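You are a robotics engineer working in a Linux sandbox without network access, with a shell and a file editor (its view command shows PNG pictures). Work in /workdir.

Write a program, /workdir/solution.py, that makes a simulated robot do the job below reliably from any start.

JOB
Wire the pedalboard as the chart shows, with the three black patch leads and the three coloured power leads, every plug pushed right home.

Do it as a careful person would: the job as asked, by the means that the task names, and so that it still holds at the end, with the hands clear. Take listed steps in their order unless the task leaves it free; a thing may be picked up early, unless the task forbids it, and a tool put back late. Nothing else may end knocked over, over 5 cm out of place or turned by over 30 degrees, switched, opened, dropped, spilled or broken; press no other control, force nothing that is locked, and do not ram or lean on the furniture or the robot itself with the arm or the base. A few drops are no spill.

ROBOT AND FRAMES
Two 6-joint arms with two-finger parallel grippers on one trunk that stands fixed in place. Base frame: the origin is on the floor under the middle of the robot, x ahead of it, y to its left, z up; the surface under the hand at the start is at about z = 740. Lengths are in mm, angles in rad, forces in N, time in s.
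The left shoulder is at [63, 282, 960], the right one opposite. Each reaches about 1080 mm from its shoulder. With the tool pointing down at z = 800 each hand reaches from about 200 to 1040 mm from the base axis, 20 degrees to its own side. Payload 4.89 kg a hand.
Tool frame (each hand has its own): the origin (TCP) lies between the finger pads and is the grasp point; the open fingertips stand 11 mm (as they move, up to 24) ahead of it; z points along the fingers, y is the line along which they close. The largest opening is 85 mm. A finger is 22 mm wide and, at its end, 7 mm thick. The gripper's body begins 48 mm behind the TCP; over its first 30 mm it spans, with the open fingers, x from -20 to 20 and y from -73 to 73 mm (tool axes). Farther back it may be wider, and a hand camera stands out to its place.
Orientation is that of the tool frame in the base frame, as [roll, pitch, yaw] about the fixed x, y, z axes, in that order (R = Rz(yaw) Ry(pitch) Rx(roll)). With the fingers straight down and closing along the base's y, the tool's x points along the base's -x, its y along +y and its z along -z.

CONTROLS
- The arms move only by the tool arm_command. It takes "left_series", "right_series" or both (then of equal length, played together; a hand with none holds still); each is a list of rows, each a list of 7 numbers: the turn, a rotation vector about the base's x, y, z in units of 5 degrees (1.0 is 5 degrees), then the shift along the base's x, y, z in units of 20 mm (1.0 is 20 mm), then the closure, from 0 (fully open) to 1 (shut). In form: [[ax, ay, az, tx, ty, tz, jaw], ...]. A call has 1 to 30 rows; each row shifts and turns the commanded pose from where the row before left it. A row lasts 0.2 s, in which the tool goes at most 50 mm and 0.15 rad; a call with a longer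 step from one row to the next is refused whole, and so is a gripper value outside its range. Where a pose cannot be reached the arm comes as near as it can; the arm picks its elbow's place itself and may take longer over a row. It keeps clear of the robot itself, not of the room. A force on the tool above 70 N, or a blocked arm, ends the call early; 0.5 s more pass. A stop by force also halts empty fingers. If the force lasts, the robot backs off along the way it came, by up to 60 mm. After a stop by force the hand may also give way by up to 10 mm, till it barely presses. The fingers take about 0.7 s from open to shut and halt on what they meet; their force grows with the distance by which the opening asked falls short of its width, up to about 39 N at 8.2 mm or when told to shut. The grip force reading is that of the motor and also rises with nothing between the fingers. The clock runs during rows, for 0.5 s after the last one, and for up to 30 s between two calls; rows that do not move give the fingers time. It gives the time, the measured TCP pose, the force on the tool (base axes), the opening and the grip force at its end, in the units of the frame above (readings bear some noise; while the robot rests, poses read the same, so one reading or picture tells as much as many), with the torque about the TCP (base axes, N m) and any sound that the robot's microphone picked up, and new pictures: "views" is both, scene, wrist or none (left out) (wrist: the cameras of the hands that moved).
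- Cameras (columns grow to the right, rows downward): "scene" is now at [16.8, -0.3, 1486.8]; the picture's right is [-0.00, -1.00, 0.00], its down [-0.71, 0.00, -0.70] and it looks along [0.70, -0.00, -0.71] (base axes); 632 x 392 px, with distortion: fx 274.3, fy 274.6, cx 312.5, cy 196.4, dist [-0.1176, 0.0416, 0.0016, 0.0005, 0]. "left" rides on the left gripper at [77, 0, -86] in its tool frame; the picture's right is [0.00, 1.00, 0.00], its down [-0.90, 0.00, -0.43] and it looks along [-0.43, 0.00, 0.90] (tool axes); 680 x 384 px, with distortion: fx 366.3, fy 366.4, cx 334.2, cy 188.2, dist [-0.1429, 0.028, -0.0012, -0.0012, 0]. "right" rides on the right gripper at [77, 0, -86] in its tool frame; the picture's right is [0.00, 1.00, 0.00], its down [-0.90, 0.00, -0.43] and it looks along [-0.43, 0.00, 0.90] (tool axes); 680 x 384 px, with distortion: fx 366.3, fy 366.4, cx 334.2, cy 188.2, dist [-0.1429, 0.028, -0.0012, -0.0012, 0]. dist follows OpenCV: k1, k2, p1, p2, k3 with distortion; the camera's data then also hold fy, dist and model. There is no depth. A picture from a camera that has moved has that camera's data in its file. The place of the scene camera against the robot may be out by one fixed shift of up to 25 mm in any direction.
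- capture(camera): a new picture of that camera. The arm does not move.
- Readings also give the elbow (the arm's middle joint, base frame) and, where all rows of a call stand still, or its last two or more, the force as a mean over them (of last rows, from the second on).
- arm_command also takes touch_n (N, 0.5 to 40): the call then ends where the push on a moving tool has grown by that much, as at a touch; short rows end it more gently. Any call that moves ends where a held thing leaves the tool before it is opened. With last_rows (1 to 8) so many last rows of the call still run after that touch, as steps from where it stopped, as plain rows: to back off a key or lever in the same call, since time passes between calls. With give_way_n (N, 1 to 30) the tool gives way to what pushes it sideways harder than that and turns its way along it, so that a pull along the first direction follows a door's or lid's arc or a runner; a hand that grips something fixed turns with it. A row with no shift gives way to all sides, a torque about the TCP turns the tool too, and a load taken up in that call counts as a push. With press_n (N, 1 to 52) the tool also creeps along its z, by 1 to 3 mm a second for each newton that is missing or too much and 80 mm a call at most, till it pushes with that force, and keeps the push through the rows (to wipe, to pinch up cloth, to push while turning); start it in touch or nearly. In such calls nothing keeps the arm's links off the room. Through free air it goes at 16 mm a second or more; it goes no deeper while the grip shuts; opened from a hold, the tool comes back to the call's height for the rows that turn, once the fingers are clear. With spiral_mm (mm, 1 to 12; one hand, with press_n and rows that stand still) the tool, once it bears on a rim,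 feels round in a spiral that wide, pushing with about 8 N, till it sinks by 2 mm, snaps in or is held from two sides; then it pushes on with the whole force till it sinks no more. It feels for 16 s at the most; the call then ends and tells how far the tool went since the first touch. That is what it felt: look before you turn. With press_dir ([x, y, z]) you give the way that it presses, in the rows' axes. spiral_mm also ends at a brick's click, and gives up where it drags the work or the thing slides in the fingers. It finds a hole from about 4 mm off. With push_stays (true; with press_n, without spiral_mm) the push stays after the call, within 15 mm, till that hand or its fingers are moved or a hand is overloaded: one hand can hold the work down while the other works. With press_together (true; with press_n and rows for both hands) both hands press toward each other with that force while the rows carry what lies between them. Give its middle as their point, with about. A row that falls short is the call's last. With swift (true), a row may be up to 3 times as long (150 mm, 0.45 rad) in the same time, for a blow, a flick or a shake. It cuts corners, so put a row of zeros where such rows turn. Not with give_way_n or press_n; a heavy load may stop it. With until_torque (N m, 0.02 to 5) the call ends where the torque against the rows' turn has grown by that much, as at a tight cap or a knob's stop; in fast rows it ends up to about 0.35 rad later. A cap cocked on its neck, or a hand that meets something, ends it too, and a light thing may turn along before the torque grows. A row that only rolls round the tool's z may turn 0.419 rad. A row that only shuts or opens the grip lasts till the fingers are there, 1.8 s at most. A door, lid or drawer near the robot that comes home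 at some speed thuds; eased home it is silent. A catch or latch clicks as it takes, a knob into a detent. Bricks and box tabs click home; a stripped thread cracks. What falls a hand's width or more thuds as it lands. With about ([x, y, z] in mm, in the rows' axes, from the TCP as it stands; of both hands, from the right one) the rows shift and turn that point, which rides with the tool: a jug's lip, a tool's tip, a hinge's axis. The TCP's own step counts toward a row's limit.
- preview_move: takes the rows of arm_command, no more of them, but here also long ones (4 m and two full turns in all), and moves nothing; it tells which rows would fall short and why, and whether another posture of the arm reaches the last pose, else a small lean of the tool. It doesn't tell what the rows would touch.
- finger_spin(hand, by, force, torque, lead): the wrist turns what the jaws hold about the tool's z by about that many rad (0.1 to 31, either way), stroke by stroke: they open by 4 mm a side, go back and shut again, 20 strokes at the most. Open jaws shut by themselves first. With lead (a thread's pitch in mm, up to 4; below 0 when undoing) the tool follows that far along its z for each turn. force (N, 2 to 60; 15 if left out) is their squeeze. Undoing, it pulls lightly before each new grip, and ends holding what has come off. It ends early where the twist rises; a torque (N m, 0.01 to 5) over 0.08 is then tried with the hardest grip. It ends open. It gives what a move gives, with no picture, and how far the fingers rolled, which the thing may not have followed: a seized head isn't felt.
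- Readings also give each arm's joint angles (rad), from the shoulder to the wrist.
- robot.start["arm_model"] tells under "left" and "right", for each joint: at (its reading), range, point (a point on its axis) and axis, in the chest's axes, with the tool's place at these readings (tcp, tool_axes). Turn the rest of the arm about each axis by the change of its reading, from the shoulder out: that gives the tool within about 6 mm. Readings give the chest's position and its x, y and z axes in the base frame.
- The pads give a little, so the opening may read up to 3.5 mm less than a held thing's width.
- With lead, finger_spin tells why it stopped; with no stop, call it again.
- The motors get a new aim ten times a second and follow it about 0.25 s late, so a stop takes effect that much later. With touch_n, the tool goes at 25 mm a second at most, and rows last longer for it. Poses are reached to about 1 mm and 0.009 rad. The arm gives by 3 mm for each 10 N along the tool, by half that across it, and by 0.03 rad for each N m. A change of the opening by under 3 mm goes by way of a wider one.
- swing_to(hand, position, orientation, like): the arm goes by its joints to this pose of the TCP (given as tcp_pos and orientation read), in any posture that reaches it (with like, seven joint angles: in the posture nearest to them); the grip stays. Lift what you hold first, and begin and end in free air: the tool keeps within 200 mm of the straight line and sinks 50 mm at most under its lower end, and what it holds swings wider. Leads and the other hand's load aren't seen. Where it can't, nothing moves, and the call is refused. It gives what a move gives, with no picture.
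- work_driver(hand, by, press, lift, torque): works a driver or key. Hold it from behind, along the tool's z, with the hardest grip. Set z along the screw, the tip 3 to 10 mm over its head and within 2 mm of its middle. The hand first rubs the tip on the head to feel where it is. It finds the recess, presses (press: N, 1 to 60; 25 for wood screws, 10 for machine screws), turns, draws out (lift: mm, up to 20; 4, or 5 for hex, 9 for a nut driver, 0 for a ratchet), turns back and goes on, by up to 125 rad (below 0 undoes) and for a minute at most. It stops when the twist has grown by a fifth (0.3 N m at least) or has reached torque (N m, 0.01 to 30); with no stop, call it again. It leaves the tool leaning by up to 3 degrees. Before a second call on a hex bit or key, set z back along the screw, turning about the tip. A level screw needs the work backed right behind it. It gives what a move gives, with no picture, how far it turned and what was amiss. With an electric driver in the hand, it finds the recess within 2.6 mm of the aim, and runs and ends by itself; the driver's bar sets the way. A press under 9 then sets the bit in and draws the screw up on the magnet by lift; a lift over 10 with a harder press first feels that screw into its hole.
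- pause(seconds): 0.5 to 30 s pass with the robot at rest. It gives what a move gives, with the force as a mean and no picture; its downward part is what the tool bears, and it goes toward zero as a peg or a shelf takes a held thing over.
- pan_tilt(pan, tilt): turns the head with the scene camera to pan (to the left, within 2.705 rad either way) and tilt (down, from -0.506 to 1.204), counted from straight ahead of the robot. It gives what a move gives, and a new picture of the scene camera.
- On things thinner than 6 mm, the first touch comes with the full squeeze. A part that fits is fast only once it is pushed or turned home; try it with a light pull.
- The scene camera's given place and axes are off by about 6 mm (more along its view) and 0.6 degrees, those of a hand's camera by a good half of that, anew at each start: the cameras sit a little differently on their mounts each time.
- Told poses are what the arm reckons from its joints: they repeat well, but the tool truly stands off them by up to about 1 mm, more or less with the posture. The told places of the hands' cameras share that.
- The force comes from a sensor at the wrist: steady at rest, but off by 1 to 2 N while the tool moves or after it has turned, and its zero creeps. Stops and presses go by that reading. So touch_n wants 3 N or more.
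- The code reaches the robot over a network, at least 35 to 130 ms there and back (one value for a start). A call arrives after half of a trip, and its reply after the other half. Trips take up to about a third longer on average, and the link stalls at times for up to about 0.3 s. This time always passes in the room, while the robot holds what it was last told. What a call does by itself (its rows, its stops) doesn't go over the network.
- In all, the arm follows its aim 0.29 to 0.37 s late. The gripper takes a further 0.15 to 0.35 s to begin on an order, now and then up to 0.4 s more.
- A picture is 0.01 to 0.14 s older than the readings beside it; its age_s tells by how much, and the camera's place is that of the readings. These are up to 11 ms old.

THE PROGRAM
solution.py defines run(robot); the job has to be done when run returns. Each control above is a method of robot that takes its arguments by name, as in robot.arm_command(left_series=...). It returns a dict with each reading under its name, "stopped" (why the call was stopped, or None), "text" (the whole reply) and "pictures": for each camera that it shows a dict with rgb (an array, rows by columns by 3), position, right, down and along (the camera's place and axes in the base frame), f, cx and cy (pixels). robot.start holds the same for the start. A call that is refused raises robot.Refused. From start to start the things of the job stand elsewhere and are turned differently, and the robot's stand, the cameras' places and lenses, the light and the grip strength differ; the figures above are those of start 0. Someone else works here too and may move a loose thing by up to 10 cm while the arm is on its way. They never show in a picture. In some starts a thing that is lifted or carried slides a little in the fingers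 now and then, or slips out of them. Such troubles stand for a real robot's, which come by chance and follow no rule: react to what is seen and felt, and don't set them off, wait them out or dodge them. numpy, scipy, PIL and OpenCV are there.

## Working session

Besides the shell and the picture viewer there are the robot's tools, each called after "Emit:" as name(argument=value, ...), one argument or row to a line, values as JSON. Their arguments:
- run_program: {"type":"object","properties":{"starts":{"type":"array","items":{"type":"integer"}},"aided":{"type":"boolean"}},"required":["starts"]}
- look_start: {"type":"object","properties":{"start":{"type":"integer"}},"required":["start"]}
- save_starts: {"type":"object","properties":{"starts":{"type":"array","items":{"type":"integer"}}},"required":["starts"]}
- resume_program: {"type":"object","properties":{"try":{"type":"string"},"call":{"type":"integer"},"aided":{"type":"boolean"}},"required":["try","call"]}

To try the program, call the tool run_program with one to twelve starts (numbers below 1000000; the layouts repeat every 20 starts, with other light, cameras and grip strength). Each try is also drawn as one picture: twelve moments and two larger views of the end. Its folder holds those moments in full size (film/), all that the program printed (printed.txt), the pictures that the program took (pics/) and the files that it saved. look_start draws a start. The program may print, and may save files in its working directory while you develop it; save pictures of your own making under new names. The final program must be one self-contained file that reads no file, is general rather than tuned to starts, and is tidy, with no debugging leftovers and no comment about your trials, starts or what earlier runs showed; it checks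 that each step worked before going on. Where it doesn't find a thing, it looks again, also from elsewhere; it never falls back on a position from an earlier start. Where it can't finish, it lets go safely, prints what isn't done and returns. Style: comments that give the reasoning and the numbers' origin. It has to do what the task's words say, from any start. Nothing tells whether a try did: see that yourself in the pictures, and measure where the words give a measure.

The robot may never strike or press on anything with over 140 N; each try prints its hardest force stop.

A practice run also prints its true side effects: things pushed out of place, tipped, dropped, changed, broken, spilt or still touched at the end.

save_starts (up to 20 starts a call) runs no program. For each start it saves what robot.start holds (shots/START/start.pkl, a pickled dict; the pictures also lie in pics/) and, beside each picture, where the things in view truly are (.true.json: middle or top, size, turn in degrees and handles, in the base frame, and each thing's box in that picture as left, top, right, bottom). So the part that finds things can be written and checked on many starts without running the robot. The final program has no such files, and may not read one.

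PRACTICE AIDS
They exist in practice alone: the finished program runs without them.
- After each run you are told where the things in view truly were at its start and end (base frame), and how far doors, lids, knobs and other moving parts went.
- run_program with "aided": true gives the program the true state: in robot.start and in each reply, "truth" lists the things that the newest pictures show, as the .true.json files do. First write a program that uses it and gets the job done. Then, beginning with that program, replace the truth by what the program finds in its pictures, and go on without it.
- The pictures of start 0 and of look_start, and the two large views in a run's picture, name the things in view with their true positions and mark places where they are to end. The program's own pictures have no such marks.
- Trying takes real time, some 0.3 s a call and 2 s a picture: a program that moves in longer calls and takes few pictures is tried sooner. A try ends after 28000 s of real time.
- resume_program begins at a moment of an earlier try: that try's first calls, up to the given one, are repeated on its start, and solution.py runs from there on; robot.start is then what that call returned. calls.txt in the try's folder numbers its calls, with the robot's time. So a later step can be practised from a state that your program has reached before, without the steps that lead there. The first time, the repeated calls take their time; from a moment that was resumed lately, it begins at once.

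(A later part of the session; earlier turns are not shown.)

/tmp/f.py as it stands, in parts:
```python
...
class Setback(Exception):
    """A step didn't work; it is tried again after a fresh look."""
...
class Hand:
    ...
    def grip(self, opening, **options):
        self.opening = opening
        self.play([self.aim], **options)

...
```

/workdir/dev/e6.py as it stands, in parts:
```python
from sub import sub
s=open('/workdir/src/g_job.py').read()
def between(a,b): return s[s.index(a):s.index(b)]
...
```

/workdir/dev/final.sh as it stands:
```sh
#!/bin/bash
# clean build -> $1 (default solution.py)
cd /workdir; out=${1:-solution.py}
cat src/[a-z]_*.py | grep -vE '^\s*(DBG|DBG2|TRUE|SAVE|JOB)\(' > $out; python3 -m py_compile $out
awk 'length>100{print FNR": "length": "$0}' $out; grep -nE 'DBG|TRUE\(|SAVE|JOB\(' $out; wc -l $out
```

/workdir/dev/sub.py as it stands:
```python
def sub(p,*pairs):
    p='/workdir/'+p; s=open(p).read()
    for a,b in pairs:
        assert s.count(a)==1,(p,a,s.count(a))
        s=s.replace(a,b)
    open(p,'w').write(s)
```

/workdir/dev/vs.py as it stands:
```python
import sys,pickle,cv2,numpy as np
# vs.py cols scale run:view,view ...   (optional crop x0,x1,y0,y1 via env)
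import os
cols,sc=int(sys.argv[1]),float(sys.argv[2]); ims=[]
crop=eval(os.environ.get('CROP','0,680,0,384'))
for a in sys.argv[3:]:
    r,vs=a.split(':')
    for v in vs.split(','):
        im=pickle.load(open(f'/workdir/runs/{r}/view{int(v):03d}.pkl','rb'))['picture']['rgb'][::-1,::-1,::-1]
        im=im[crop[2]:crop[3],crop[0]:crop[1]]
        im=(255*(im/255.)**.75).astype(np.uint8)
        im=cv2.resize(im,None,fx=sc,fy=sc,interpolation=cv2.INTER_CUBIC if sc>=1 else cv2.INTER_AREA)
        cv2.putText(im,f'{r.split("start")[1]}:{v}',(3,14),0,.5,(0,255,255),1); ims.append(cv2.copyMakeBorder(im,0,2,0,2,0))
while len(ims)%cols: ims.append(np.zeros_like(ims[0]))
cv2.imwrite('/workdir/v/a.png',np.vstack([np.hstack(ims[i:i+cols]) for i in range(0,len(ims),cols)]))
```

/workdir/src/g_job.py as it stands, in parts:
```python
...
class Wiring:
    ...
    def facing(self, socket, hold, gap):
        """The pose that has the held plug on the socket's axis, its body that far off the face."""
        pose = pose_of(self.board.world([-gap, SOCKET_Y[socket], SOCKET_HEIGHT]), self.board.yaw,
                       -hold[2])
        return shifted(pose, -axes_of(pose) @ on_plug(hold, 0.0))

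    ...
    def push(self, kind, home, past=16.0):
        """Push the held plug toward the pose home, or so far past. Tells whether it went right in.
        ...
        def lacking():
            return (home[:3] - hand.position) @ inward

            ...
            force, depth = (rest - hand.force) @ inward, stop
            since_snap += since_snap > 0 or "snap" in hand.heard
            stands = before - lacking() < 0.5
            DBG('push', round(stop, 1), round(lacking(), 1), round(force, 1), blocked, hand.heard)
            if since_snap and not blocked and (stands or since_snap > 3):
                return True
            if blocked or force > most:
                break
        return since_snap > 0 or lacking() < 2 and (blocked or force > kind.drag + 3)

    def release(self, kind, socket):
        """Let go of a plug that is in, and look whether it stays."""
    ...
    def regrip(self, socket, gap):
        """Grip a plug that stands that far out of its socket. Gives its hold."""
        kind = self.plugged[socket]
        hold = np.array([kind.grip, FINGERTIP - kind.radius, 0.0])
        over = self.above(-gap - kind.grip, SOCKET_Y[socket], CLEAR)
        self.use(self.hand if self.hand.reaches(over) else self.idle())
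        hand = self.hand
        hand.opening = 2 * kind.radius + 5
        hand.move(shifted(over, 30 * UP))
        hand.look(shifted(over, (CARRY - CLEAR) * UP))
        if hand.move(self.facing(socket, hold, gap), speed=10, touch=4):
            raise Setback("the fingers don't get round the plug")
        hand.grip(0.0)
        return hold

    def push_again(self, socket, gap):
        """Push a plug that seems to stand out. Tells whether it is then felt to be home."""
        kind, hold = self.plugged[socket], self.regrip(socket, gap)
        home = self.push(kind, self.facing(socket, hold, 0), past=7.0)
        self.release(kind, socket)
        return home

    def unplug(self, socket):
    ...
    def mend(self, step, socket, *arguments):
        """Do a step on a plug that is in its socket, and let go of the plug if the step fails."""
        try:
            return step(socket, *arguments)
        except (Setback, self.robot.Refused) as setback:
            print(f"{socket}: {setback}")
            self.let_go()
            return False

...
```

```bash
cd /workdir && python - <<'E'
import sys; sys.path.insert(0,'dev')
from sub import sub
sub('src/g_job.py',
('''                break
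        return since_snap > 0 or lacking() < 2 and (blocked or force > kind.drag + 3)
''','''                return since_snap > 0 or lacking() < 2
        return since_snap > 0
'''),
('''        """Push a plug that seems to stand out. Tells whether it is then felt to be home."""
''','''        """Push a plug that seems to stand out; 6 mm past home is 16 N, more than any needs."""
'''),
('''        home = self.push(kind, self.facing(socket, hold, 0), past=7.0)
        self.release(kind, socket)
        return home
''','''        self.push(kind, self.facing(socket, hold, 0), past=6.0)
        self.release(kind, socket)
'''),
('''            return step(socket, *arguments)
''','''            step(socket, *arguments)
            return True
'''),
('''"""Do a step on a plug that is in its socket, and let go of the plug if the step fails."""''',
 '''"""Do a step on a plug that is in its socket. Tells whether it worked; lets go if not."""'''),
('''            raise Setback("the fingers don't get round the plug")
        hand.grip(0.0)
''','''            raise Setback("the fingers don't get round the plug")
        hand.grip(0.0)
        if hand.width < 1.5 * kind.radius:
            raise Setback("the fingers find no plug in the socket")
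'''))
E
dev/mk.sh; dev/final.sh /tmp/f.py
```

```text
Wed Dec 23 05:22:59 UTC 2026
1492 /tmp/f.py
```

Emit:
run_program(
  starts=[100,101,103,104,106,107,108,112,113,114],
)

```text
start 100: the program ran to its end; ended at 985 s after 322 calls; force stops 0; side effects: none; picture: runs/023_start100/film.png
truly, at the start (base frame, mm): black patch lead middle [737.0, 256.0, 744.0]; patch plug middle [830.0, 274.0, 746.0], turned -89.0 degrees; patch plug middle [830.0, 240.0, 746.0], turned -89.0 degrees; black patch lead middle [735.0, 335.0, 744.0]; patch plug middle [829.0, 343.0, 746.0], turned -96.0 degrees; patch plug middle [826.0, 309.0, 746.0], turned -95.0 degrees; black patch lead middle [840.0, 368.0, 744.0]; patch plug middle [931.0, 384.0, 746.0], turned -86.0 degrees; patch plug middle [934.0, 350.0, 746.0], turned -85.0 degrees; green power lead middle [664.0, -316.0, 743.0]; green power plug middle [750.0, -291.0, 745.0], turned -85.0 degrees; green power plug middle [753.0, -325.0, 745.0], turned -85.0 degrees; blue power lead middle [851.0, -383.0, 742.0]; blue power plug middle [966.0, -351.0, 745.0], turned -83.0 degrees; blue power plug middle [970.0, -385.0, 745.0], turned -83.0 degrees; orange power lead middle [780.0, -433.0, 742.0]
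truly, at the end (base frame, mm): black patch lead middle [688.0, 113.0, 771.0]; patch plug middle [773.0, 82.0, 783.0], turned -94.0 degrees; patch plug middle [775.0, 126.0, 783.0], turned -93.0 degrees; black patch lead middle [671.0, -99.0, 774.0]; patch plug middle [763.0, -83.0, 783.0], turned -93.0 degrees; patch plug middle [761.0, -130.0, 783.0], turned -93.0 degrees; black patch lead middle [678.0, 9.0, 769.0]; patch plug middle [769.0, 22.0, 783.0], turned -93.0 degrees; patch plug middle [767.0, -23.0, 783.0], turned -93.0 degrees; green power lead middle [679.0, -107.0, 775.0]; green power plug middle [754.0, -162.0, 783.0], turned -94.0 degrees; green power plug middle [760.0, -54.0, 783.0], turned -91.0 degrees; blue power lead middle [662.0, -64.0, 766.0]; blue power plug middle [766.0, 52.0, 783.0], turned -93.0 degrees; blue power plug middle [752.0, -192.0, 783.0], turned -94.0 degrees; orange power lead middle [656.0, -29.0, 763.0]
All twelve plugs are home.

start 101: the program ran to its end; ended at 1312 s after 435 calls; force stops 0; side effects: none; picture: runs/023_start101/film.png
truly, at the start (base frame, mm): black patch lead middle [737.0, 331.0, 744.0]; patch plug middle [829.0, 352.0, 746.0], turned -91.0 degrees; patch plug middle [829.0, 318.0, 746.0], turned -91.0 degrees; black patch lead middle [627.0, 398.0, 744.0]; patch plug middle [721.0, 392.0, 746.0], turned -104.0 degrees; patch plug middle [713.0, 359.0, 746.0], turned -104.0 degrees; black patch lead middle [567.0, 495.0, 744.0]; patch plug middle [660.0, 481.0, 746.0], turned -109.0 degrees; patch plug middle [649.0, 449.0, 746.0], turned -108.0 degrees; green power lead middle [625.0, -300.0, 744.0]; green power plug middle [709.0, -270.0, 745.0], turned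 -83.0 degrees; green power plug middle [715.0, -305.0, 745.0], turned -82.0 degrees; blue power lead middle [715.0, -275.0, 742.0]; blue power plug middle [836.0, -270.0, 745.0], turned -96.0 degrees; blue power plug middle [828.0, -303.0, 745.0], turned -95.0 degrees; orange power lead middle [782.0, -397.0, 742.0]
truly, at the end (base frame, mm): black patch lead middle [573.0, -76.0, 765.0]; patch plug middle [661.0, -48.0, 783.0], turned -91.0 degrees; patch plug middle [661.0, -96.0, 783.0], turned -90.0 degrees; black patch lead middle [569.0, 33.0, 775.0]; patch plug middle [661.0, 57.0, 783.0], turned -90.0 degrees; patch plug middle [661.0, 12.0, 783.0], turned -90.0 degrees; black patch lead middle [570.0, 138.0, 773.0]; patch plug middle [662.0, 162.0, 783.0], turned -90.0 degrees; patch plug middle [662.0, 117.0, 783.0], turned -90.0 degrees; green power lead middle [575.0, -78.0, 765.0]; green power plug middle [656.0, -18.0, 783.0], turned -90.0 degrees; green power plug middle [656.0, -127.0, 783.0], turned -91.0 degrees; blue power lead middle [567.0, -30.0, 776.0]; blue power plug middle [655.0, -157.0, 783.0], turned -91.0 degrees; blue power plug middle [656.0, 86.0, 783.0], turned -89.0 degrees; orange power lead middle [551.0, 0.0, 765.0]
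POWER ECHO: something keeps the fingers from closing round the plug
POWER ECHO: something keeps the fingers from closing round the plug
POWER FUZZ: the plug isn't where it was seen
FUZZ 9V: the plug has slipped in the fingers
All twelve plugs are home.

start 103: the program ran to its end; ended at 2890 s after 996 calls; force stops 0; side effects: none; picture: runs/023_start103/film.png
truly, at the start (base frame, mm): black patch lead middle [666.0, 349.0, 744.0]; patch plug middle [753.0, 315.0, 746.0], turned -122.0 degrees; patch plug middle [735.0, 286.0, 746.0], turned -122.0 degrees; black patch lead middle [845.0, 416.0, 744.0]; patch plug middle [938.0, 404.0, 746.0], turned -108.0 degrees; patch plug middle [928.0, 371.0, 746.0], turned -108.0 degrees; black patch lead middle [819.0, 538.0, 744.0]; patch plug middle [907.0, 506.0, 746.0], turned -120.0 degrees; patch plug middle [890.0, 476.0, 746.0], turned -120.0 degrees; green power lead middle [668.0, -230.0, 744.0]; green power plug middle [762.0, -245.0, 745.0], turned -110.0 degrees; green power plug middle [731.0, -293.0, 745.0], turned -115.0 degrees; blue power lead middle [743.0, -254.0, 742.0]; blue power plug middle [870.0, -280.0, 745.0], turned -110.0 degrees; blue power plug middle [836.0, -303.0, 745.0], turned -93.0 degrees; orange power lead middle [857.0, -467.0, 742.0]
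truly, at the end (base frame, mm): black patch lead middle [644.0, -79.0, 775.0]; patch plug middle [737.0, -62.0, 783.0], turned -95.0 degrees; patch plug middle [733.0, -109.0, 783.0], turned -95.0 degrees; black patch lead middle [654.0, 26.0, 769.0]; patch plug middle [747.0, 42.0, 783.0], turned -95.0 degrees; patch plug middle [743.0, -3.0, 783.0], turned -95.0 degrees; black patch lead middle [663.0, 130.0, 770.0]; patch plug middle [756.0, 147.0, 783.0], turned -95.0 degrees; patch plug middle [752.0, 102.0, 783.0], turned -95.0 degrees; green power lead middle [688.0, -49.0, 779.0]; green power plug middle [725.0, -140.0, 783.0], turned -99.0 degrees; green power plug middle [687.0, -26.0, 745.0], turned 60.0 degrees; blue power lead middle [558.0, -37.0, 748.0]; blue power plug middle [672.0, 58.0, 746.0], turned -80.0 degrees; blue power plug middle [658.0, -107.0, 745.0], turned -108.0 degrees; orange power lead middle [601.0, -23.0, 758.0]
POWER ECHO: no loose green plug is in sight
POWER ECHO: no loose green plug is in sight
POWER ECHO: no loose green plug is in sight
POWER ECHO: no loose green plug is in sight
POWER ECHO: no loose green plug is in sight
POWER ECHO: no loose green plug is in sight
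POWER ECHO: no loose green plug is in sight
POWER ECHO: something holds the plug back from its socket
ECHO 9V: something holds the plug back from its socket
ECHO 9V: something keeps the fingers from closing round the plug
ECHO 9V: something keeps the fingers from closing round the plug
POWER ECHO: something keeps the fingers from closing round the plug
POWER ECHO: the plug isn't where it was seen
POWER ECHO: the fingers shut on nothing
POWER ECHO: the plug isn't where it was seen
POWER ECHO: the plug isn't where it was seen
POWER ECHO: the fingers shut on nothing
POWER ECHO: something keeps the fingers from closing round the plug
ECHO 9V: something keeps the fingers from closing round the plug
ECHO 9V: something keeps the fingers from closing round the plug
ECHO 9V: something keeps the fingers from closing round the plug
POWER FUZZ: something holds the plug back from its socket
ECHO 9V: something keeps the fingers from closing round the plug
ECHO 9V: the plug isn't where it was seen
POWER ECHO: the fingers shut on nothing
POWER ECHO: the fingers shut on nothing
POWER ECHO: the fingers shut on nothing
POWER ECHO: something keeps the fingers from closing round the plug
POWER ECHO: the plug isn't where it was seen
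POWER ECHO: the plug isn't where it was seen
POWER ECHO: the plug isn't where it was seen
ECHO 9V: something holds the plug back from its socket
ECHO 9V: something holds the plug back from its socket
Not done: ECHO 9V, POWER CHORUS, CHORUS 9V, FUZZ 9V

start 104: the program ran to its end; ended at 924 s after 309 calls; force stops 0; side effects: none; picture: runs/023_start104/film.png
truly, at the start (base frame, mm): black patch lead middle [539.0, 227.0, 744.0]; patch plug middle [625.0, 266.0, 746.0], turned -76.0 degrees; patch plug middle [633.0, 233.0, 746.0], turned -76.0 degrees; black patch lead middle [768.0, 364.0, 744.0]; patch plug middle [862.0, 365.0, 746.0], turned -100.0 degrees; patch plug middle [856.0, 332.0, 746.0], turned -100.0 degrees; black patch lead middle [739.0, 499.0, 744.0]; patch plug middle [821.0, 546.0, 746.0], turned -71.0 degrees; patch plug middle [832.0, 513.0, 746.0], turned -71.0 degrees; green power lead middle [570.0, -162.0, 743.0]; green power plug middle [659.0, -161.0, 745.0], turned -100.0 degrees; green power plug middle [653.0, -195.0, 745.0], turned -100.0 degrees; blue power lead middle [678.0, -230.0, 742.0]; blue power plug middle [797.0, -241.0, 745.0], turned -103.0 degrees; blue power plug middle [789.0, -274.0, 745.0], turned -103.0 degrees; orange power lead middle [803.0, -345.0, 742.0]
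truly, at the end (base frame, mm): black patch lead middle [619.0, -32.0, 775.0]; patch plug middle [711.0, -8.0, 783.0], turned -91.0 degrees; patch plug middle [710.0, -55.0, 783.0], turned -91.0 degrees; black patch lead middle [628.0, 185.0, 771.0]; patch plug middle [715.0, 157.0, 783.0], turned -92.0 degrees; patch plug middle [715.0, 202.0, 783.0], turned -91.0 degrees; black patch lead middle [621.0, 75.0, 771.0]; patch plug middle [713.0, 97.0, 783.0], turned -91.0 degrees; patch plug middle [712.0, 52.0, 783.0], turned -91.0 degrees; green power lead middle [624.0, -31.0, 764.0]; green power plug middle [706.0, 22.0, 783.0], turned -91.0 degrees; green power plug middle [704.0, -87.0, 783.0], turned -91.0 degrees; blue power lead middle [607.0, 7.0, 768.0]; blue power plug middle [709.0, 127.0, 783.0], turned -91.0 degrees; blue power plug middle [704.0, -117.0, 783.0], turned -91.0 degrees; orange power lead middle [602.0, 45.0, 764.0]
All twelve plugs are home.

start 106: the program ran to its end; ended at 945 s after 316 calls; force stops 0; side effects: none; picture: runs/023_start106/film.png
truly, at the start (base frame, mm): black patch lead middle [653.0, 360.0, 744.0]; patch plug middle [746.0, 378.0, 746.0], turned -89.0 degrees; patch plug middle [746.0, 344.0, 746.0], turned -89.0 degrees; black patch lead middle [734.0, 456.0, 744.0]; patch plug middle [828.0, 451.0, 746.0], turned -104.0 degrees; patch plug middle [820.0, 417.0, 746.0], turned -104.0 degrees; black patch lead middle [685.0, 509.0, 744.0]; patch plug middle [770.0, 549.0, 746.0], turned -75.0 degrees; patch plug middle [779.0, 516.0, 746.0], turned -75.0 degrees; green power lead middle [691.0, -263.0, 742.0]; green power plug middle [759.0, -204.0, 745.0], turned -60.0 degrees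; green power plug middle [776.0, -234.0, 745.0], turned -60.0 degrees; blue power lead middle [780.0, -245.0, 746.0]; blue power plug middle [897.0, -266.0, 745.0], turned -108.0 degrees; blue power plug middle [886.0, -298.0, 745.0], turned -108.0 degrees; orange power lead middle [630.0, -392.0, 742.0]
truly, at the end (base frame, mm): black patch lead middle [615.0, 207.0, 770.0]; patch plug middle [701.0, 178.0, 783.0], turned -93.0 degrees; patch plug middle [703.0, 223.0, 783.0], turned -92.0 degrees; black patch lead middle [601.0, -7.0, 774.0]; patch plug middle [694.0, 13.0, 783.0], turned -93.0 degrees; patch plug middle [692.0, -34.0, 783.0], turned -93.0 degrees; black patch lead middle [605.0, 97.0, 774.0]; patch plug middle [698.0, 118.0, 783.0], turned -93.0 degrees; patch plug middle [696.0, 73.0, 783.0], turned -92.0 degrees; green power lead middle [616.0, -10.0, 779.0]; green power plug middle [685.0, -66.0, 783.0], turned 88.0 degrees; green power plug middle [690.0, 43.0, 783.0], turned 87.0 degrees; blue power lead middle [632.0, 26.0, 779.0]; blue power plug middle [684.0, -96.0, 783.0], turned -92.0 degrees; blue power plug middle [694.0, 148.0, 783.0], turned -93.0 degrees; orange power lead middle [586.0, 69.0, 763.0]
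All twelve plugs are home.

start 107: the program ran to its end; ended at 1337 s after 458 calls; force stops 0; side effects: none; picture: runs/023_start107/film.png
truly, at the start (base frame, mm): black patch lead middle [720.0, 312.0, 744.0]; patch plug middle [813.0, 327.0, 746.0], turned -91.0 degrees; patch plug middle [812.0, 293.0, 746.0], turned -91.0 degrees; black patch lead middle [842.0, 431.0, 747.0]; patch plug middle [928.0, 394.0, 747.0], turned -125.0 degrees; patch plug middle [912.0, 367.0, 747.0], turned -122.0 degrees; black patch lead middle [868.0, 443.0, 745.0]; patch plug middle [936.0, 510.0, 747.0], turned -56.0 degrees; patch plug middle [960.0, 469.0, 746.0], turned -63.0 degrees; green power lead middle [683.0, -287.0, 743.0]; green power plug middle [769.0, -261.0, 745.0], turned -84.0 degrees; green power plug middle [772.0, -295.0, 745.0], turned -84.0 degrees; blue power lead middle [840.0, -353.0, 742.0]; blue power plug middle [946.0, -298.0, 745.0], turned -55.0 degrees; orange power lead middle [895.0, -306.0, 743.0]; orange power plug middle [1034.0, -298.0, 745.0], turned -93.0 degrees
truly, at the end (base frame, mm): black patch lead middle [707.0, 65.0, 771.0]; patch plug middle [788.0, 27.0, 783.0], turned -97.0 degrees; patch plug middle [793.0, 71.0, 783.0], turned -96.0 degrees; black patch lead middle [690.0, -44.0, 769.0]; patch plug middle [782.0, -33.0, 783.0], turned -97.0 degrees; patch plug middle [776.0, -80.0, 783.0], turned -96.0 degrees; black patch lead middle [713.0, 163.0, 778.0]; patch plug middle [805.0, 176.0, 783.0], turned -96.0 degrees; patch plug middle [800.0, 131.0, 783.0], turned -94.0 degrees; green power lead middle [691.0, -49.0, 770.0]; green power plug middle [780.0, -3.0, 783.0], turned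 -96.0 degrees; green power plug middle [768.0, -111.0, 783.0], turned -97.0 degrees; blue power lead middle [682.0, -11.0, 765.0]; blue power plug middle [792.0, 102.0, 783.0], turned -96.0 degrees; blue power plug middle [764.0, -141.0, 783.0], turned -97.0 degrees; orange power lead middle [677.0, 27.0, 762.0]
FUZZ OUT: the plug isn't where it was seen
FUZZ OUT: the cable isn't where it was seen
All twelve plugs are home.

start 108: the program ran to its end; ended at 950 s after 316 calls; force stops 0; side effects: none; picture: runs/023_start108/film.png
truly, at the start (base frame, mm): black patch lead middle [608.0, 317.0, 744.0]; patch plug middle [701.0, 332.0, 746.0], turned -91.0 degrees; patch plug middle [700.0, 298.0, 746.0], turned -91.0 degrees; black patch lead middle [510.0, 380.0, 744.0]; patch plug middle [604.0, 390.0, 746.0], turned -94.0 degrees; patch plug middle [601.0, 356.0, 746.0], turned -94.0 degrees; black patch lead middle [695.0, 366.0, 744.0]; patch plug middle [768.0, 422.0, 746.0], turned -57.0 degrees; patch plug middle [787.0, 393.0, 746.0], turned -56.0 degrees; green power lead middle [565.0, -264.0, 743.0]; green power plug middle [655.0, -264.0, 745.0], turned -101.0 degrees; green power plug middle [648.0, -297.0, 745.0], turned -100.0 degrees; blue power lead middle [606.0, -363.0, 742.0]; blue power plug middle [720.0, -326.0, 745.0], turned -80.0 degrees; blue power plug middle [726.0, -359.0, 745.0], turned -80.0 degrees; orange power lead middle [798.0, -251.0, 743.0]
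truly, at the end (base frame, mm): black patch lead middle [554.0, 160.0, 772.0]; patch plug middle [636.0, 121.0, 783.0], turned -99.0 degrees; patch plug middle [642.0, 166.0, 783.0], turned -98.0 degrees; black patch lead middle [517.0, -47.0, 772.0]; patch plug middle [610.0, -42.0, 783.0], turned -99.0 degrees; patch plug middle [603.0, -88.0, 783.0], turned -99.0 degrees; black patch lead middle [535.0, 60.0, 769.0]; patch plug middle [626.0, 62.0, 783.0], turned -99.0 degrees; patch plug middle [619.0, 17.0, 783.0], turned -99.0 degrees; green power lead middle [525.0, -55.0, 772.0]; green power plug middle [593.0, -119.0, 783.0], turned -99.0 degrees; green power plug middle [610.0, -12.0, 783.0], turned -98.0 degrees; blue power lead middle [511.0, -13.0, 764.0]; blue power plug middle [626.0, 92.0, 783.0], turned -98.0 degrees; blue power plug middle [588.0, -149.0, 783.0], turned -99.0 degrees; orange power lead middle [536.0, -17.0, 779.0]
All twelve plugs are home.

start 112: the program ran to its end; ended at 1024 s after 341 calls; force stops 0; side effects: none; picture: runs/023_start112/film.png
truly, at the start (base frame, mm): black patch lead middle [632.0, 258.0, 744.0]; patch plug middle [726.0, 269.0, 746.0], turned -94.0 degrees; patch plug middle [724.0, 235.0, 746.0], turned -94.0 degrees; black patch lead middle [828.0, 377.0, 744.0]; patch plug middle [913.0, 337.0, 746.0], turned -125.0 degrees; patch plug middle [894.0, 309.0, 746.0], turned -125.0 degrees; black patch lead middle [658.0, 435.0, 744.0]; patch plug middle [751.0, 451.0, 746.0], turned -91.0 degrees; patch plug middle [750.0, 417.0, 746.0], turned -91.0 degrees; green power lead middle [667.0, -340.0, 743.0]; green power plug middle [753.0, -312.0, 745.0], turned -83.0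 degrees; green power plug middle [757.0, -346.0, 745.0], turned -83.0 degrees; blue power lead middle [752.0, -387.0, 742.0]; blue power plug middle [844.0, -311.0, 745.0], turned -59.0 degrees; blue power plug middle [862.0, -340.0, 745.0], turned -59.0 degrees; orange power lead middle [937.0, -393.0, 742.0]
truly, at the end (base frame, mm): black patch lead middle [674.0, 90.0, 773.0]; patch plug middle [767.0, 109.0, 783.0], turned -93.0 degrees; patch plug middle [764.0, 64.0, 783.0], turned -93.0 degrees; black patch lead middle [668.0, -15.0, 771.0]; patch plug middle [761.0, 4.0, 783.0], turned -93.0 degrees; patch plug middle [758.0, -41.0, 783.0], turned -93.0 degrees; black patch lead middle [662.0, -116.0, 774.0]; patch plug middle [755.0, -100.0, 783.0], turned -94.0 degrees; patch plug middle [752.0, -147.0, 783.0], turned -94.0 degrees; green power lead middle [670.0, -124.0, 775.0]; green power plug middle [745.0, -179.0, 783.0], turned -94.0 degrees; green power plug middle [751.0, -71.0, 783.0], turned -92.0 degrees; blue power lead middle [652.0, -82.0, 769.0]; blue power plug middle [743.0, -209.0, 783.0], turned 86.0 degrees; blue power plug middle [757.0, 35.0, 783.0], turned 87.0 degrees; orange power lead middle [647.0, -51.0, 764.0]
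POWER ECHO: something keeps the fingers from closing round the plug
All twelve plugs are home.

start 113: the program ran to its end; ended at 1590 s after 536 calls; force stops 0; side effects: none; picture: runs/023_start113/film.png
truly, at the start (base frame, mm): black patch lead middle [496.0, 298.0, 744.0]; patch plug middle [586.0, 326.0, 746.0], turned -83.0 degrees; patch plug middle [590.0, 292.0, 746.0], turned -83.0 degrees; black patch lead middle [612.0, 365.0, 744.0]; patch plug middle [701.0, 336.0, 746.0], turned -119.0 degrees; patch plug middle [685.0, 306.0, 746.0], turned -119.0 degrees; black patch lead middle [608.0, 524.0, 744.0]; patch plug middle [701.0, 509.0, 746.0], turned -109.0 degrees; patch plug middle [690.0, 477.0, 746.0], turned -109.0 degrees; green power lead middle [671.0, -296.0, 742.0]; green power plug middle [745.0, -262.0, 745.0], turned -60.0 degrees; green power plug middle [762.0, -291.0, 745.0], turned -60.0 degrees; blue power lead middle [516.0, -357.0, 742.0]; blue power plug middle [630.0, -321.0, 745.0], turned -81.0 degrees; blue power plug middle [635.0, -355.0, 745.0], turned -81.0 degrees; orange power lead middle [634.0, -402.0, 742.0]
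truly, at the end (base frame, mm): black patch lead middle [457.0, 157.0, 770.0]; patch plug middle [544.0, 130.0, 783.0], turned -91.0 degrees; patch plug middle [544.0, 175.0, 783.0], turned -90.0 degrees; black patch lead middle [461.0, 40.0, 767.0]; patch plug middle [543.0, 25.0, 783.0], turned -91.0 degrees; patch plug middle [543.0, 69.0, 783.0], turned -90.0 degrees; black patch lead middle [452.0, -54.0, 773.0]; patch plug middle [543.0, -35.0, 783.0], turned -91.0 degrees; patch plug middle [543.0, -82.0, 783.0], turned -91.0 degrees; green power lead middle [463.0, -62.0, 772.0]; green power plug middle [537.0, -114.0, 783.0], turned -91.0 degrees; green power plug middle [538.0, -6.0, 783.0], turned -89.0 degrees; blue power lead middle [440.0, -23.0, 763.0]; blue power plug middle [538.0, 100.0, 783.0], turned -90.0 degrees; blue power plug middle [537.0, -144.0, 783.0], turned -91.0 degrees; orange power lead middle [432.0, 13.0, 764.0]
POWER ECHO: no loose green plug is in sight
POWER ECHO: no loose green plug is in sight
POWER ECHO: no loose green plug is in sight
POWER ECHO: no loose green plug is in sight
POWER ECHO: no loose green plug is in sight
POWER ECHO: no loose green plug is in sight
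POWER ECHO: no loose green plug is in sight
ECHO 9V: no part of the green lead is within reach
ECHO 9V: the plug isn't where it was seen
ECHO 9V: the plug isn't where it was seen
ECHO 9V: the fingers shut on nothing
All twelve plugs are home.

start 114: the program ran to its end; ended at 1135 s after 369 calls; force stops 0; side effects: none; picture: runs/023_start114/film.png
truly, at the start (base frame, mm): black patch lead middle [757.0, 258.0, 744.0]; patch plug middle [850.0, 270.0, 746.0], turned -93.0 degrees; patch plug middle [848.0, 236.0, 746.0], turned -93.0 degrees; black patch lead middle [850.0, 381.0, 744.0]; patch plug middle [944.0, 377.0, 746.0], turned -115.0 degrees; patch plug middle [930.0, 346.0, 746.0], turned -115.0 degrees; black patch lead middle [716.0, 378.0, 744.0]; patch plug middle [794.0, 431.0, 746.0], turned -66.0 degrees; patch plug middle [807.0, 400.0, 746.0], turned -66.0 degrees; green power lead middle [704.0, -318.0, 743.0]; blue power lead middle [900.0, -372.0, 742.0]; blue power plug middle [1019.0, -365.0, 745.0], turned -95.0 degrees; orange power lead middle [861.0, -543.0, 742.0]; burnt valve middle [490.0, -710.0, 796.0], turned -65.0 degrees; valve stand middle [490.0, -710.0, 752.0], turned -90.0 degrees; valve middle [620.0, -822.0, 832.0], turned -90.0 degrees
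truly, at the end (base frame, mm): black patch lead middle [671.0, 60.0, 770.0]; patch plug middle [761.0, 50.0, 783.0], turned -80.0 degrees; patch plug middle [753.0, 94.0, 783.0], turned -79.0 degrees; black patch lead middle [712.0, -169.0, 778.0]; patch plug middle [792.0, -112.0, 783.0], turned -79.0 degrees; patch plug middle [800.0, -158.0, 783.0], turned -80.0 degrees; black patch lead middle [687.0, -50.0, 771.0]; patch plug middle [772.0, -9.0, 783.0], turned -79.0 degrees; patch plug middle [780.0, -53.0, 783.0], turned -79.0 degrees; green power lead middle [711.0, -153.0, 763.0]; green power plug middle [801.0, -191.0, 783.0], turned -81.0 degrees; blue power lead middle [690.0, -120.0, 767.0]; blue power plug middle [761.0, 19.0, 783.0], turned -79.0 degrees; blue power plug middle [807.0, -220.0, 783.0], turned -79.0 degrees; orange power lead middle [674.0, -87.0, 763.0]; orange power plug middle [742.0, 123.0, 783.0], turned -80.0 degrees
CHORUS 9V: something keeps the fingers from closing round the plug
All twelve plugs are home.
```

```bash
cd /workdir && cp -r src src_v6; python dev/brief.py '023_*' | sed 's/ h\[[^]]*\] [-0-9.]*//g; s/hole \[[^]]*\] //g; s/something keeps the fingers from closing round the plug/KEEP/g; s/{no loose green plug is in sight}/NONE/g; s/the plug isn.t where it was seen/MOVED/g; s/pinch //g' | grep -v '^POWER [A-Z]*: v[0-9]* \[[^]]*\] v[0-9]* v[0-9]* \[[^]]*\] v[0-9]* v[0-9]* push[^v]*v[0-9]* gap[-0-9.]* $' | cut -c1-420
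```

```text
## 023_start100
POWER CHORUS: v73 CABLE 12.0 0 v74 [-0.1 w2.4] v78 [-0.1 w10.0] v79 v82 [0.2 w10.0] v83 v84 push(4 lack -0.4 F11.9) v85 gap-1.7 
inspect: v113 0.9 1.0 0.9 1.2 1.2 1.4 0.3 0.6 0.7 0.9 0.7 0.7 {All twelve plugs are home.} 
> 322 t=985.1 r=1889 arm l n F 16.7 16.3 11.9 14.4 16.4 15.7 12.8 12.2 11.9 13.2 11.8 8.9
## 023_start101
ECHO OUT: v16 CABLE 12.0 0 v17 [0.2 w6.8] v20 [0.2 w12.7] v21 v22 push(5 lack -1.2 F14.6) v23 gap-0.8 
POWER ECHO: v60 [1.8 w10.0] {KEEP} v64 [3.3 w10.0] {KEEP} v67 CABLE 16.0 1 v68 [0.1 w2.4] v72 [0.1 w9.7] v73 v76 [0.1 w10.0] v77 v78 push(4 lack -0.1 F12.6) v79 gap-0.2 
POWER FUZZ: v107 [0.1 w10.0] v108 v112 {MOVED} v116 [0.0 w10.0] v117 v118 push(4 lack -0.4 F13.1) v119 gap0.09 
FUZZ 9V: v124 CABLE 12.0 0 v125 [5.1 w1.6] v133 CABLE 68.0 2 v134 [0.2 w1.9] v142 CABLE 44.0 0 v143 [0.1 w3.2] v146 [0.1 w9.7] v147 v148 {the plug has slipped in the fingers} v151 [-0.1 w9.7] v152 v153 push(3 lack 0.4 F7.6) v154 gap0.39 
inspect: v156 0.7 0.4 0.2 0.2 0.5 0.5 1.2 1.2 1.4 1.2 1.4 4.1 v157 push(3 lack 0.2 F15.8 NOSNAP) v158 gap1.89 v160 0.5 0.3 0.3 0.1 0.4 0.5 1.0 1.0 1.3 1.2 1.3 1.9 {All twelve plugs are home.} 
> 435 t=1312.1 r=2456 arm r  F 12.6 14.6 13.2 17.4 15.0 15.3 12.6 11.6 12.2 11.1 13.1 7.6 15.8
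## 023_start103
POWER ECHO: v57 [1.0 w9.7] v58 v69 NONE v77 NONE v85 NONE v93 NONE v101 NONE v109 NONE v117 NONE v120 CABLE 12.0 0 v121 [0.1 w2.2] v125 [0.7 w9.7] v126 {something holds the plug back from its socket} v132 [0.4 w10.1] v133 v134 push(4 lack -0.7 F9.7) v135 gap-0.3 
ECHO 9V: v137 CABLE 20.0 2 v138 [0.2 w2.2] v141 [0.4 w10.1] v142 {something holds the plug back from its socket} v148 [3.4 w10.1] {KEEP} v150 PIN 0.0 1 v151 [0.2 w5.8] v154 [3.6 w10.1] {KEEP} v156 PIN 0.0 174 v157 [2.5 w5.8] 
unplug: v158 <pop> 
POWER ECHO: v165 [0.3 w10.1] v166 v172 [3.6 w10.1] {KEEP} v174 PIN 0.0 0 v175 {MOVED} v177 CABLE 12.0 63 v178 [3.9 w0.0] {the fingers shut on nothing} v180 PIN 0.0 0 v181 {MOVED} v183 PIN 0.0 133 v184 {MOVED} v186 CABLE 12.0 191 v187 [4.0 w0.0] {the fingers shut on nothing} v190 [3.9 w10.1] {KEEP} v193 [0.2 w10.1] v194 v195 push(4 lack -0.1 F12.0) v196 gap-0.1 
ECHO 9V: v199 [0.4 w10.1] v200 v206 [3.8 w10.1] {KEEP} v208 PIN 0.0 0 v209 [0.4 w5.0] v212 [3.6 w10.1] {KEEP} v214 PIN 0.0 1 v215 [0.1 w5.8] v218 [3.8 w10.1] {KEEP} 
POWER CHORUS: v222 [0.1 w10.1] v223 v225 CABLE 16.0 0 v226 [0.3 w2.5] v230 [0.4 w10.1] v231 v232 push(4 lack -0.1 F12.6) v233 gap0.09 
POWER FUZZ: v242 CABLE 12.0 0 v243 [0.0 w2.5] v247 [0.1 w10.1] v248 v254 [0.3 w10.1] v255 {something holds the plug back from its socket} v262 [0.3 w10.1] v263 v264 push(4 lack -0.1 F12.7) v265 gap0.39 
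inspect: v273 -0.1 0.0 0.2 0.3 0.3 0.6 0.2 0.2 0.3 0.5 0.6 
ECHO 9V: v280 CABLE 116.0 0 v281 [0.2 w1.4] v284 [9.7 w1.1] {KEEP} v289 CABLE 80.0 1 v290 [0.2 w1.1] <pop> v298 {MOVED} v300 CABLE 60.0 0 v301 [0.2 w1.1] v304 [0.2 w10.1] v305 v306 hole None push(3 lack 2.8 F14.5) v307 gap2.89 
inspect: v309 2.7 2.2 1.7 1.4 2.5 1.8 3.8 3.6 None 4.7 5.2 3.2 
POWER ECHO: v316 CABLE 104.0 89 v317 [6.2 w0.0] {the fingers shut on nothing} v320 [13.6 w0.0] {the fingers shut on nothing} v322 CABLE 28.0 0 v323 [0.1 w2.5] <pop, pop> v330 CABLE 28.0 0 v331 [8.3 w0.0] {the fingers shut on nothing} v338 CABLE 44.0 56 v339 [4.4 w3.2] <pop> v344 CABLE 24.0 24 v345 [6.4 w2.2] 
unplug: v349 <pop> 
POWER ECHO: v356 [3.1 w10.1] {KEEP} v359 {MOVED} v361 CABLE 12.0 0 v362 [0.3 w1.4] v365 {MOVED} v367 CABLE 12.0 0 v368 [0.3 w1.1] v372 {MOVED} v375 [0.6 w9.7] v376 v379 [0.2 w9.7] v380 v381 push(4 lack -0.0 F13.3) v382 gap-0.1 
ECHO 9V: v385 [0.3 w9.7] v386 {something holds the plug back from its socket} v392 [0.2 w10.1] v393 {something holds the plug back from its socket} v399 [0.3 w9.7] v400 v401 push(4 lack -0.5 F11.7) v402 gap-1.2 
inspect: <pop> v404 0.1 0.1 -0.2 -0.1 None None -0.1 -0.1 None 4.1 0.7 -0.4 v405 push(4 lack -0.8 F15.8 NOSNAP) v406 gap-0.8 v408 -0.8 -0.5 -0.5 -0.3 -1.2 -1.0 -0.7 -0.4 None {ECHO 9V, POWER CHORUS, CHORUS 9V, FUZZ 9V} 
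> 996 t=2890.2 r=5366 arm r  F 16.5 14.2 17.1 16.1 19.2 17.3 9.7 12.0 12.6 11.0 12.7 11.1 14.5 13.3 11.7 15.8
## 023_start104
inspect: v109 -2.0 -2.2 -2.3 -2.7 -2.0 -1.7 -2.4 -2.2 -2.0 -2.0 -1.9 -1.8 {All twelve plugs are home.} 
> 309 t=923.8 r=1778 arm l n F 14.9 19.3 14.9 18.7 14.9 20.2 12.3 9.5 11.9 9.4 13.2 12.7
## 023_start106
POWER CHORUS: v75 [0.1 w9.9] v76 v78 CABLE 60.0 0 v79 [0.9 w2.4] v82 [0.3 w9.6] v83 v84 push(4 lack 0.3 F11.6) v85 gap0.39 
inspect: v110 0.2 0.3 0.3 0.2 0.4 0.8 0.2 0.3 0.5 0.3 0.5 0.9 {All twelve plugs are home.} 
> 316 t=945.2 r=1888 arm l n F 14.6 14.4 14.2 12.7 16.2 16.1 12.6 15.0 11.6 11.1 10.2 9.5
## 023_start107
CHORUS IN: v36 PIN 0.0 4 v37 [0.0 w6.1] v43 [0.0 w13.0] v44 v45 push(5 lack -0.5 F16.9) v46 gap-0.2 
FUZZ OUT: v54 {MOVED} v61 CABLE 104.0 0 v62 [15.8 w4.0] v69 CABLE 72.0 0 v70 {the cable isn't where it was seen} v74 CABLE 60.0 1 v75 [6.1 w4.0] v80 CABLE 60.0 5 v81 [0.4 w5.8] v88 CABLE 72.0 10 v89 [0.2 w4.3] 
unplug: v93 <pop> 
POWER FUZZ: v155 [0.2 w10.1] v156 v161 CABLE 28.0 0 v162 [0.1 w2.5] v166 [0.1 w10.1] v167 v168 push(4 lack 0.1 F12.4) v169 gap0.19 
inspect: v177 0.9 1.1 0.9 0.7 1.2 1.1 0.3 0.9 0.9 1.0 1.2 1.4 {All twelve plugs are home.} 
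> 458 t=1336.5 r=2407 arm l  F 17.6 17.9 17.2 16.9 16.9 18.0 16.4 11.6 13.0 13.1 10.4 12.4 7.2
## 023_start108
inspect: v109 0.4 0.6 0.6 0.6 0.7 1.0 0.3 0.3 0.5 0.6 0.4 0.7 {All twelve plugs are home.} 
> 316 t=950.0 r=1907 arm r n F 17.9 15.3 16.3 19.8 15.8 16.4 11.2 14.7 11.8 9.0 11.6 11.1
## 023_start112
POWER ECHO: v57 [3.4 w9.9] {KEEP} v60 CABLE 12.0 0 v61 [-0.1 w2.4] v65 [1.2 w9.9] v66 v69 [0.1 w9.5] v70 v71 push(3 lack 0.2 F8.7) v72 gap0.29 
POWER FUZZ: v101 CABLE 104.0 0 v102 [0.3 w2.4] v106 [0.0 w9.9] v107 v110 [0.1 w9.9] v111 v112 push(4 lack -0.0 F13.0) v113 gap-0.2 
inspect: v121 0.3 0.1 0.3 0.1 0.5 0.4 -0.1 -0.2 0.5 0.2 0.7 1.0 {All twelve plugs are home.} 
> 341 t=1024.0 r=1907 arm l  F 16.0 17.3 17.5 16.8 17.2 17.7 8.7 11.5 14.3 11.8 13.0 13.0
## 023_start113
POWER ECHO: v57 [0.3 w10.0] v58 v66 NONE v74 NONE v82 NONE v90 NONE v98 NONE v106 NONE v114 NONE v118 [0.1 w10.0] v119 v120 push(4 lack 0.1 F13.1) v121 gap0.09 
ECHO 9V: v128 CABLE 112.0 1 v129 [6.8 w1.6] v139 CABLE 104.0 3 v140 [0.3 w1.6] v150 {no part of the green lead is within reach} v157 CABLE 100.0 0 v158 [2.9 w1.2] v161 {MOVED} v163 CABLE 16.0 2 v164 [0.2 w1.6] 
unplug: v165 <pop> 
ECHO 9V: v184 {MOVED} v186 CABLE 40.0 0 v187 [6.0 w0.0] {the fingers shut on nothing} v189 PIN 0.0 0 v190 [0.1 w5.5] v193 [0.1 w9.6] v194 v195 push(4 lack -0.3 F12.9) v196 gap-0.2 
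inspect: v233 0.6 0.5 0.0 -0.1 0.4 0.5 0.7 0.6 1.0 0.7 1.0 1.6 {All twelve plugs are home.} 
> 536 t=1590.0 r=2765 arm r  F 15.0 13.9 14.5 14.4 18.5 18.3 13.1 13.1 12.9 11.3 11.9 12.6 12.1
## 023_start114
RETURN: v11 [0.2 w13.0] v12 v22 [0.4 w13.0] v23 v24 push(4 lack -0.1 F14.0) v25 gap-0.5 
CHORUS IN: v48 [0.0 w13.0] v49 v50 hole None push(5 lack -1.7 F13.3) v51 gap-1.4 
POWER CHORUS: v77 CABLE 40.0 0 v78 [0.4 w2.9] v82 [0.2 w10.1] v83 v86 [0.4 w9.7] v87 v88 push(4 lack -0.1 F14.0) v89 gap-0.2 
CHORUS 9V: v92 [3.9 w10.1] {KEEP} v94 CABLE 48.0 0 v95 [0.2 w3.2] v98 [0.4 w10.1] v99 v100 push(4 lack 0.1 F16.2) v101 gap0.09 
POWER FUZZ: v104 CABLE 20.0 0 v105 [1.3 w2.9] v109 [0.5 w9.7] v110 v116 [0.3 w10.1] v117 v118 push(4 lack 0.2 F14.3) v119 gap-0.1 
inspect: v127 -0.3 -0.2 -0.1 -0.1 0.2 0.3 0.4 0.4 0.7 0.4 0.7 0.8 {All twelve plugs are home.} 
> 369 t=1135.4 r=2068 arm r  F 14.0 15.1 15.7 15.4 13.3 14.2 14.3 12.0 14.0 16.2 14.3 15.5
```

```bash
cd /workdir && python dev/vs.py 3 0.85 023_start103:55,56,57,59,60,61 023_start113:55,56,57,59,60,61
```

```text
(no output)
```

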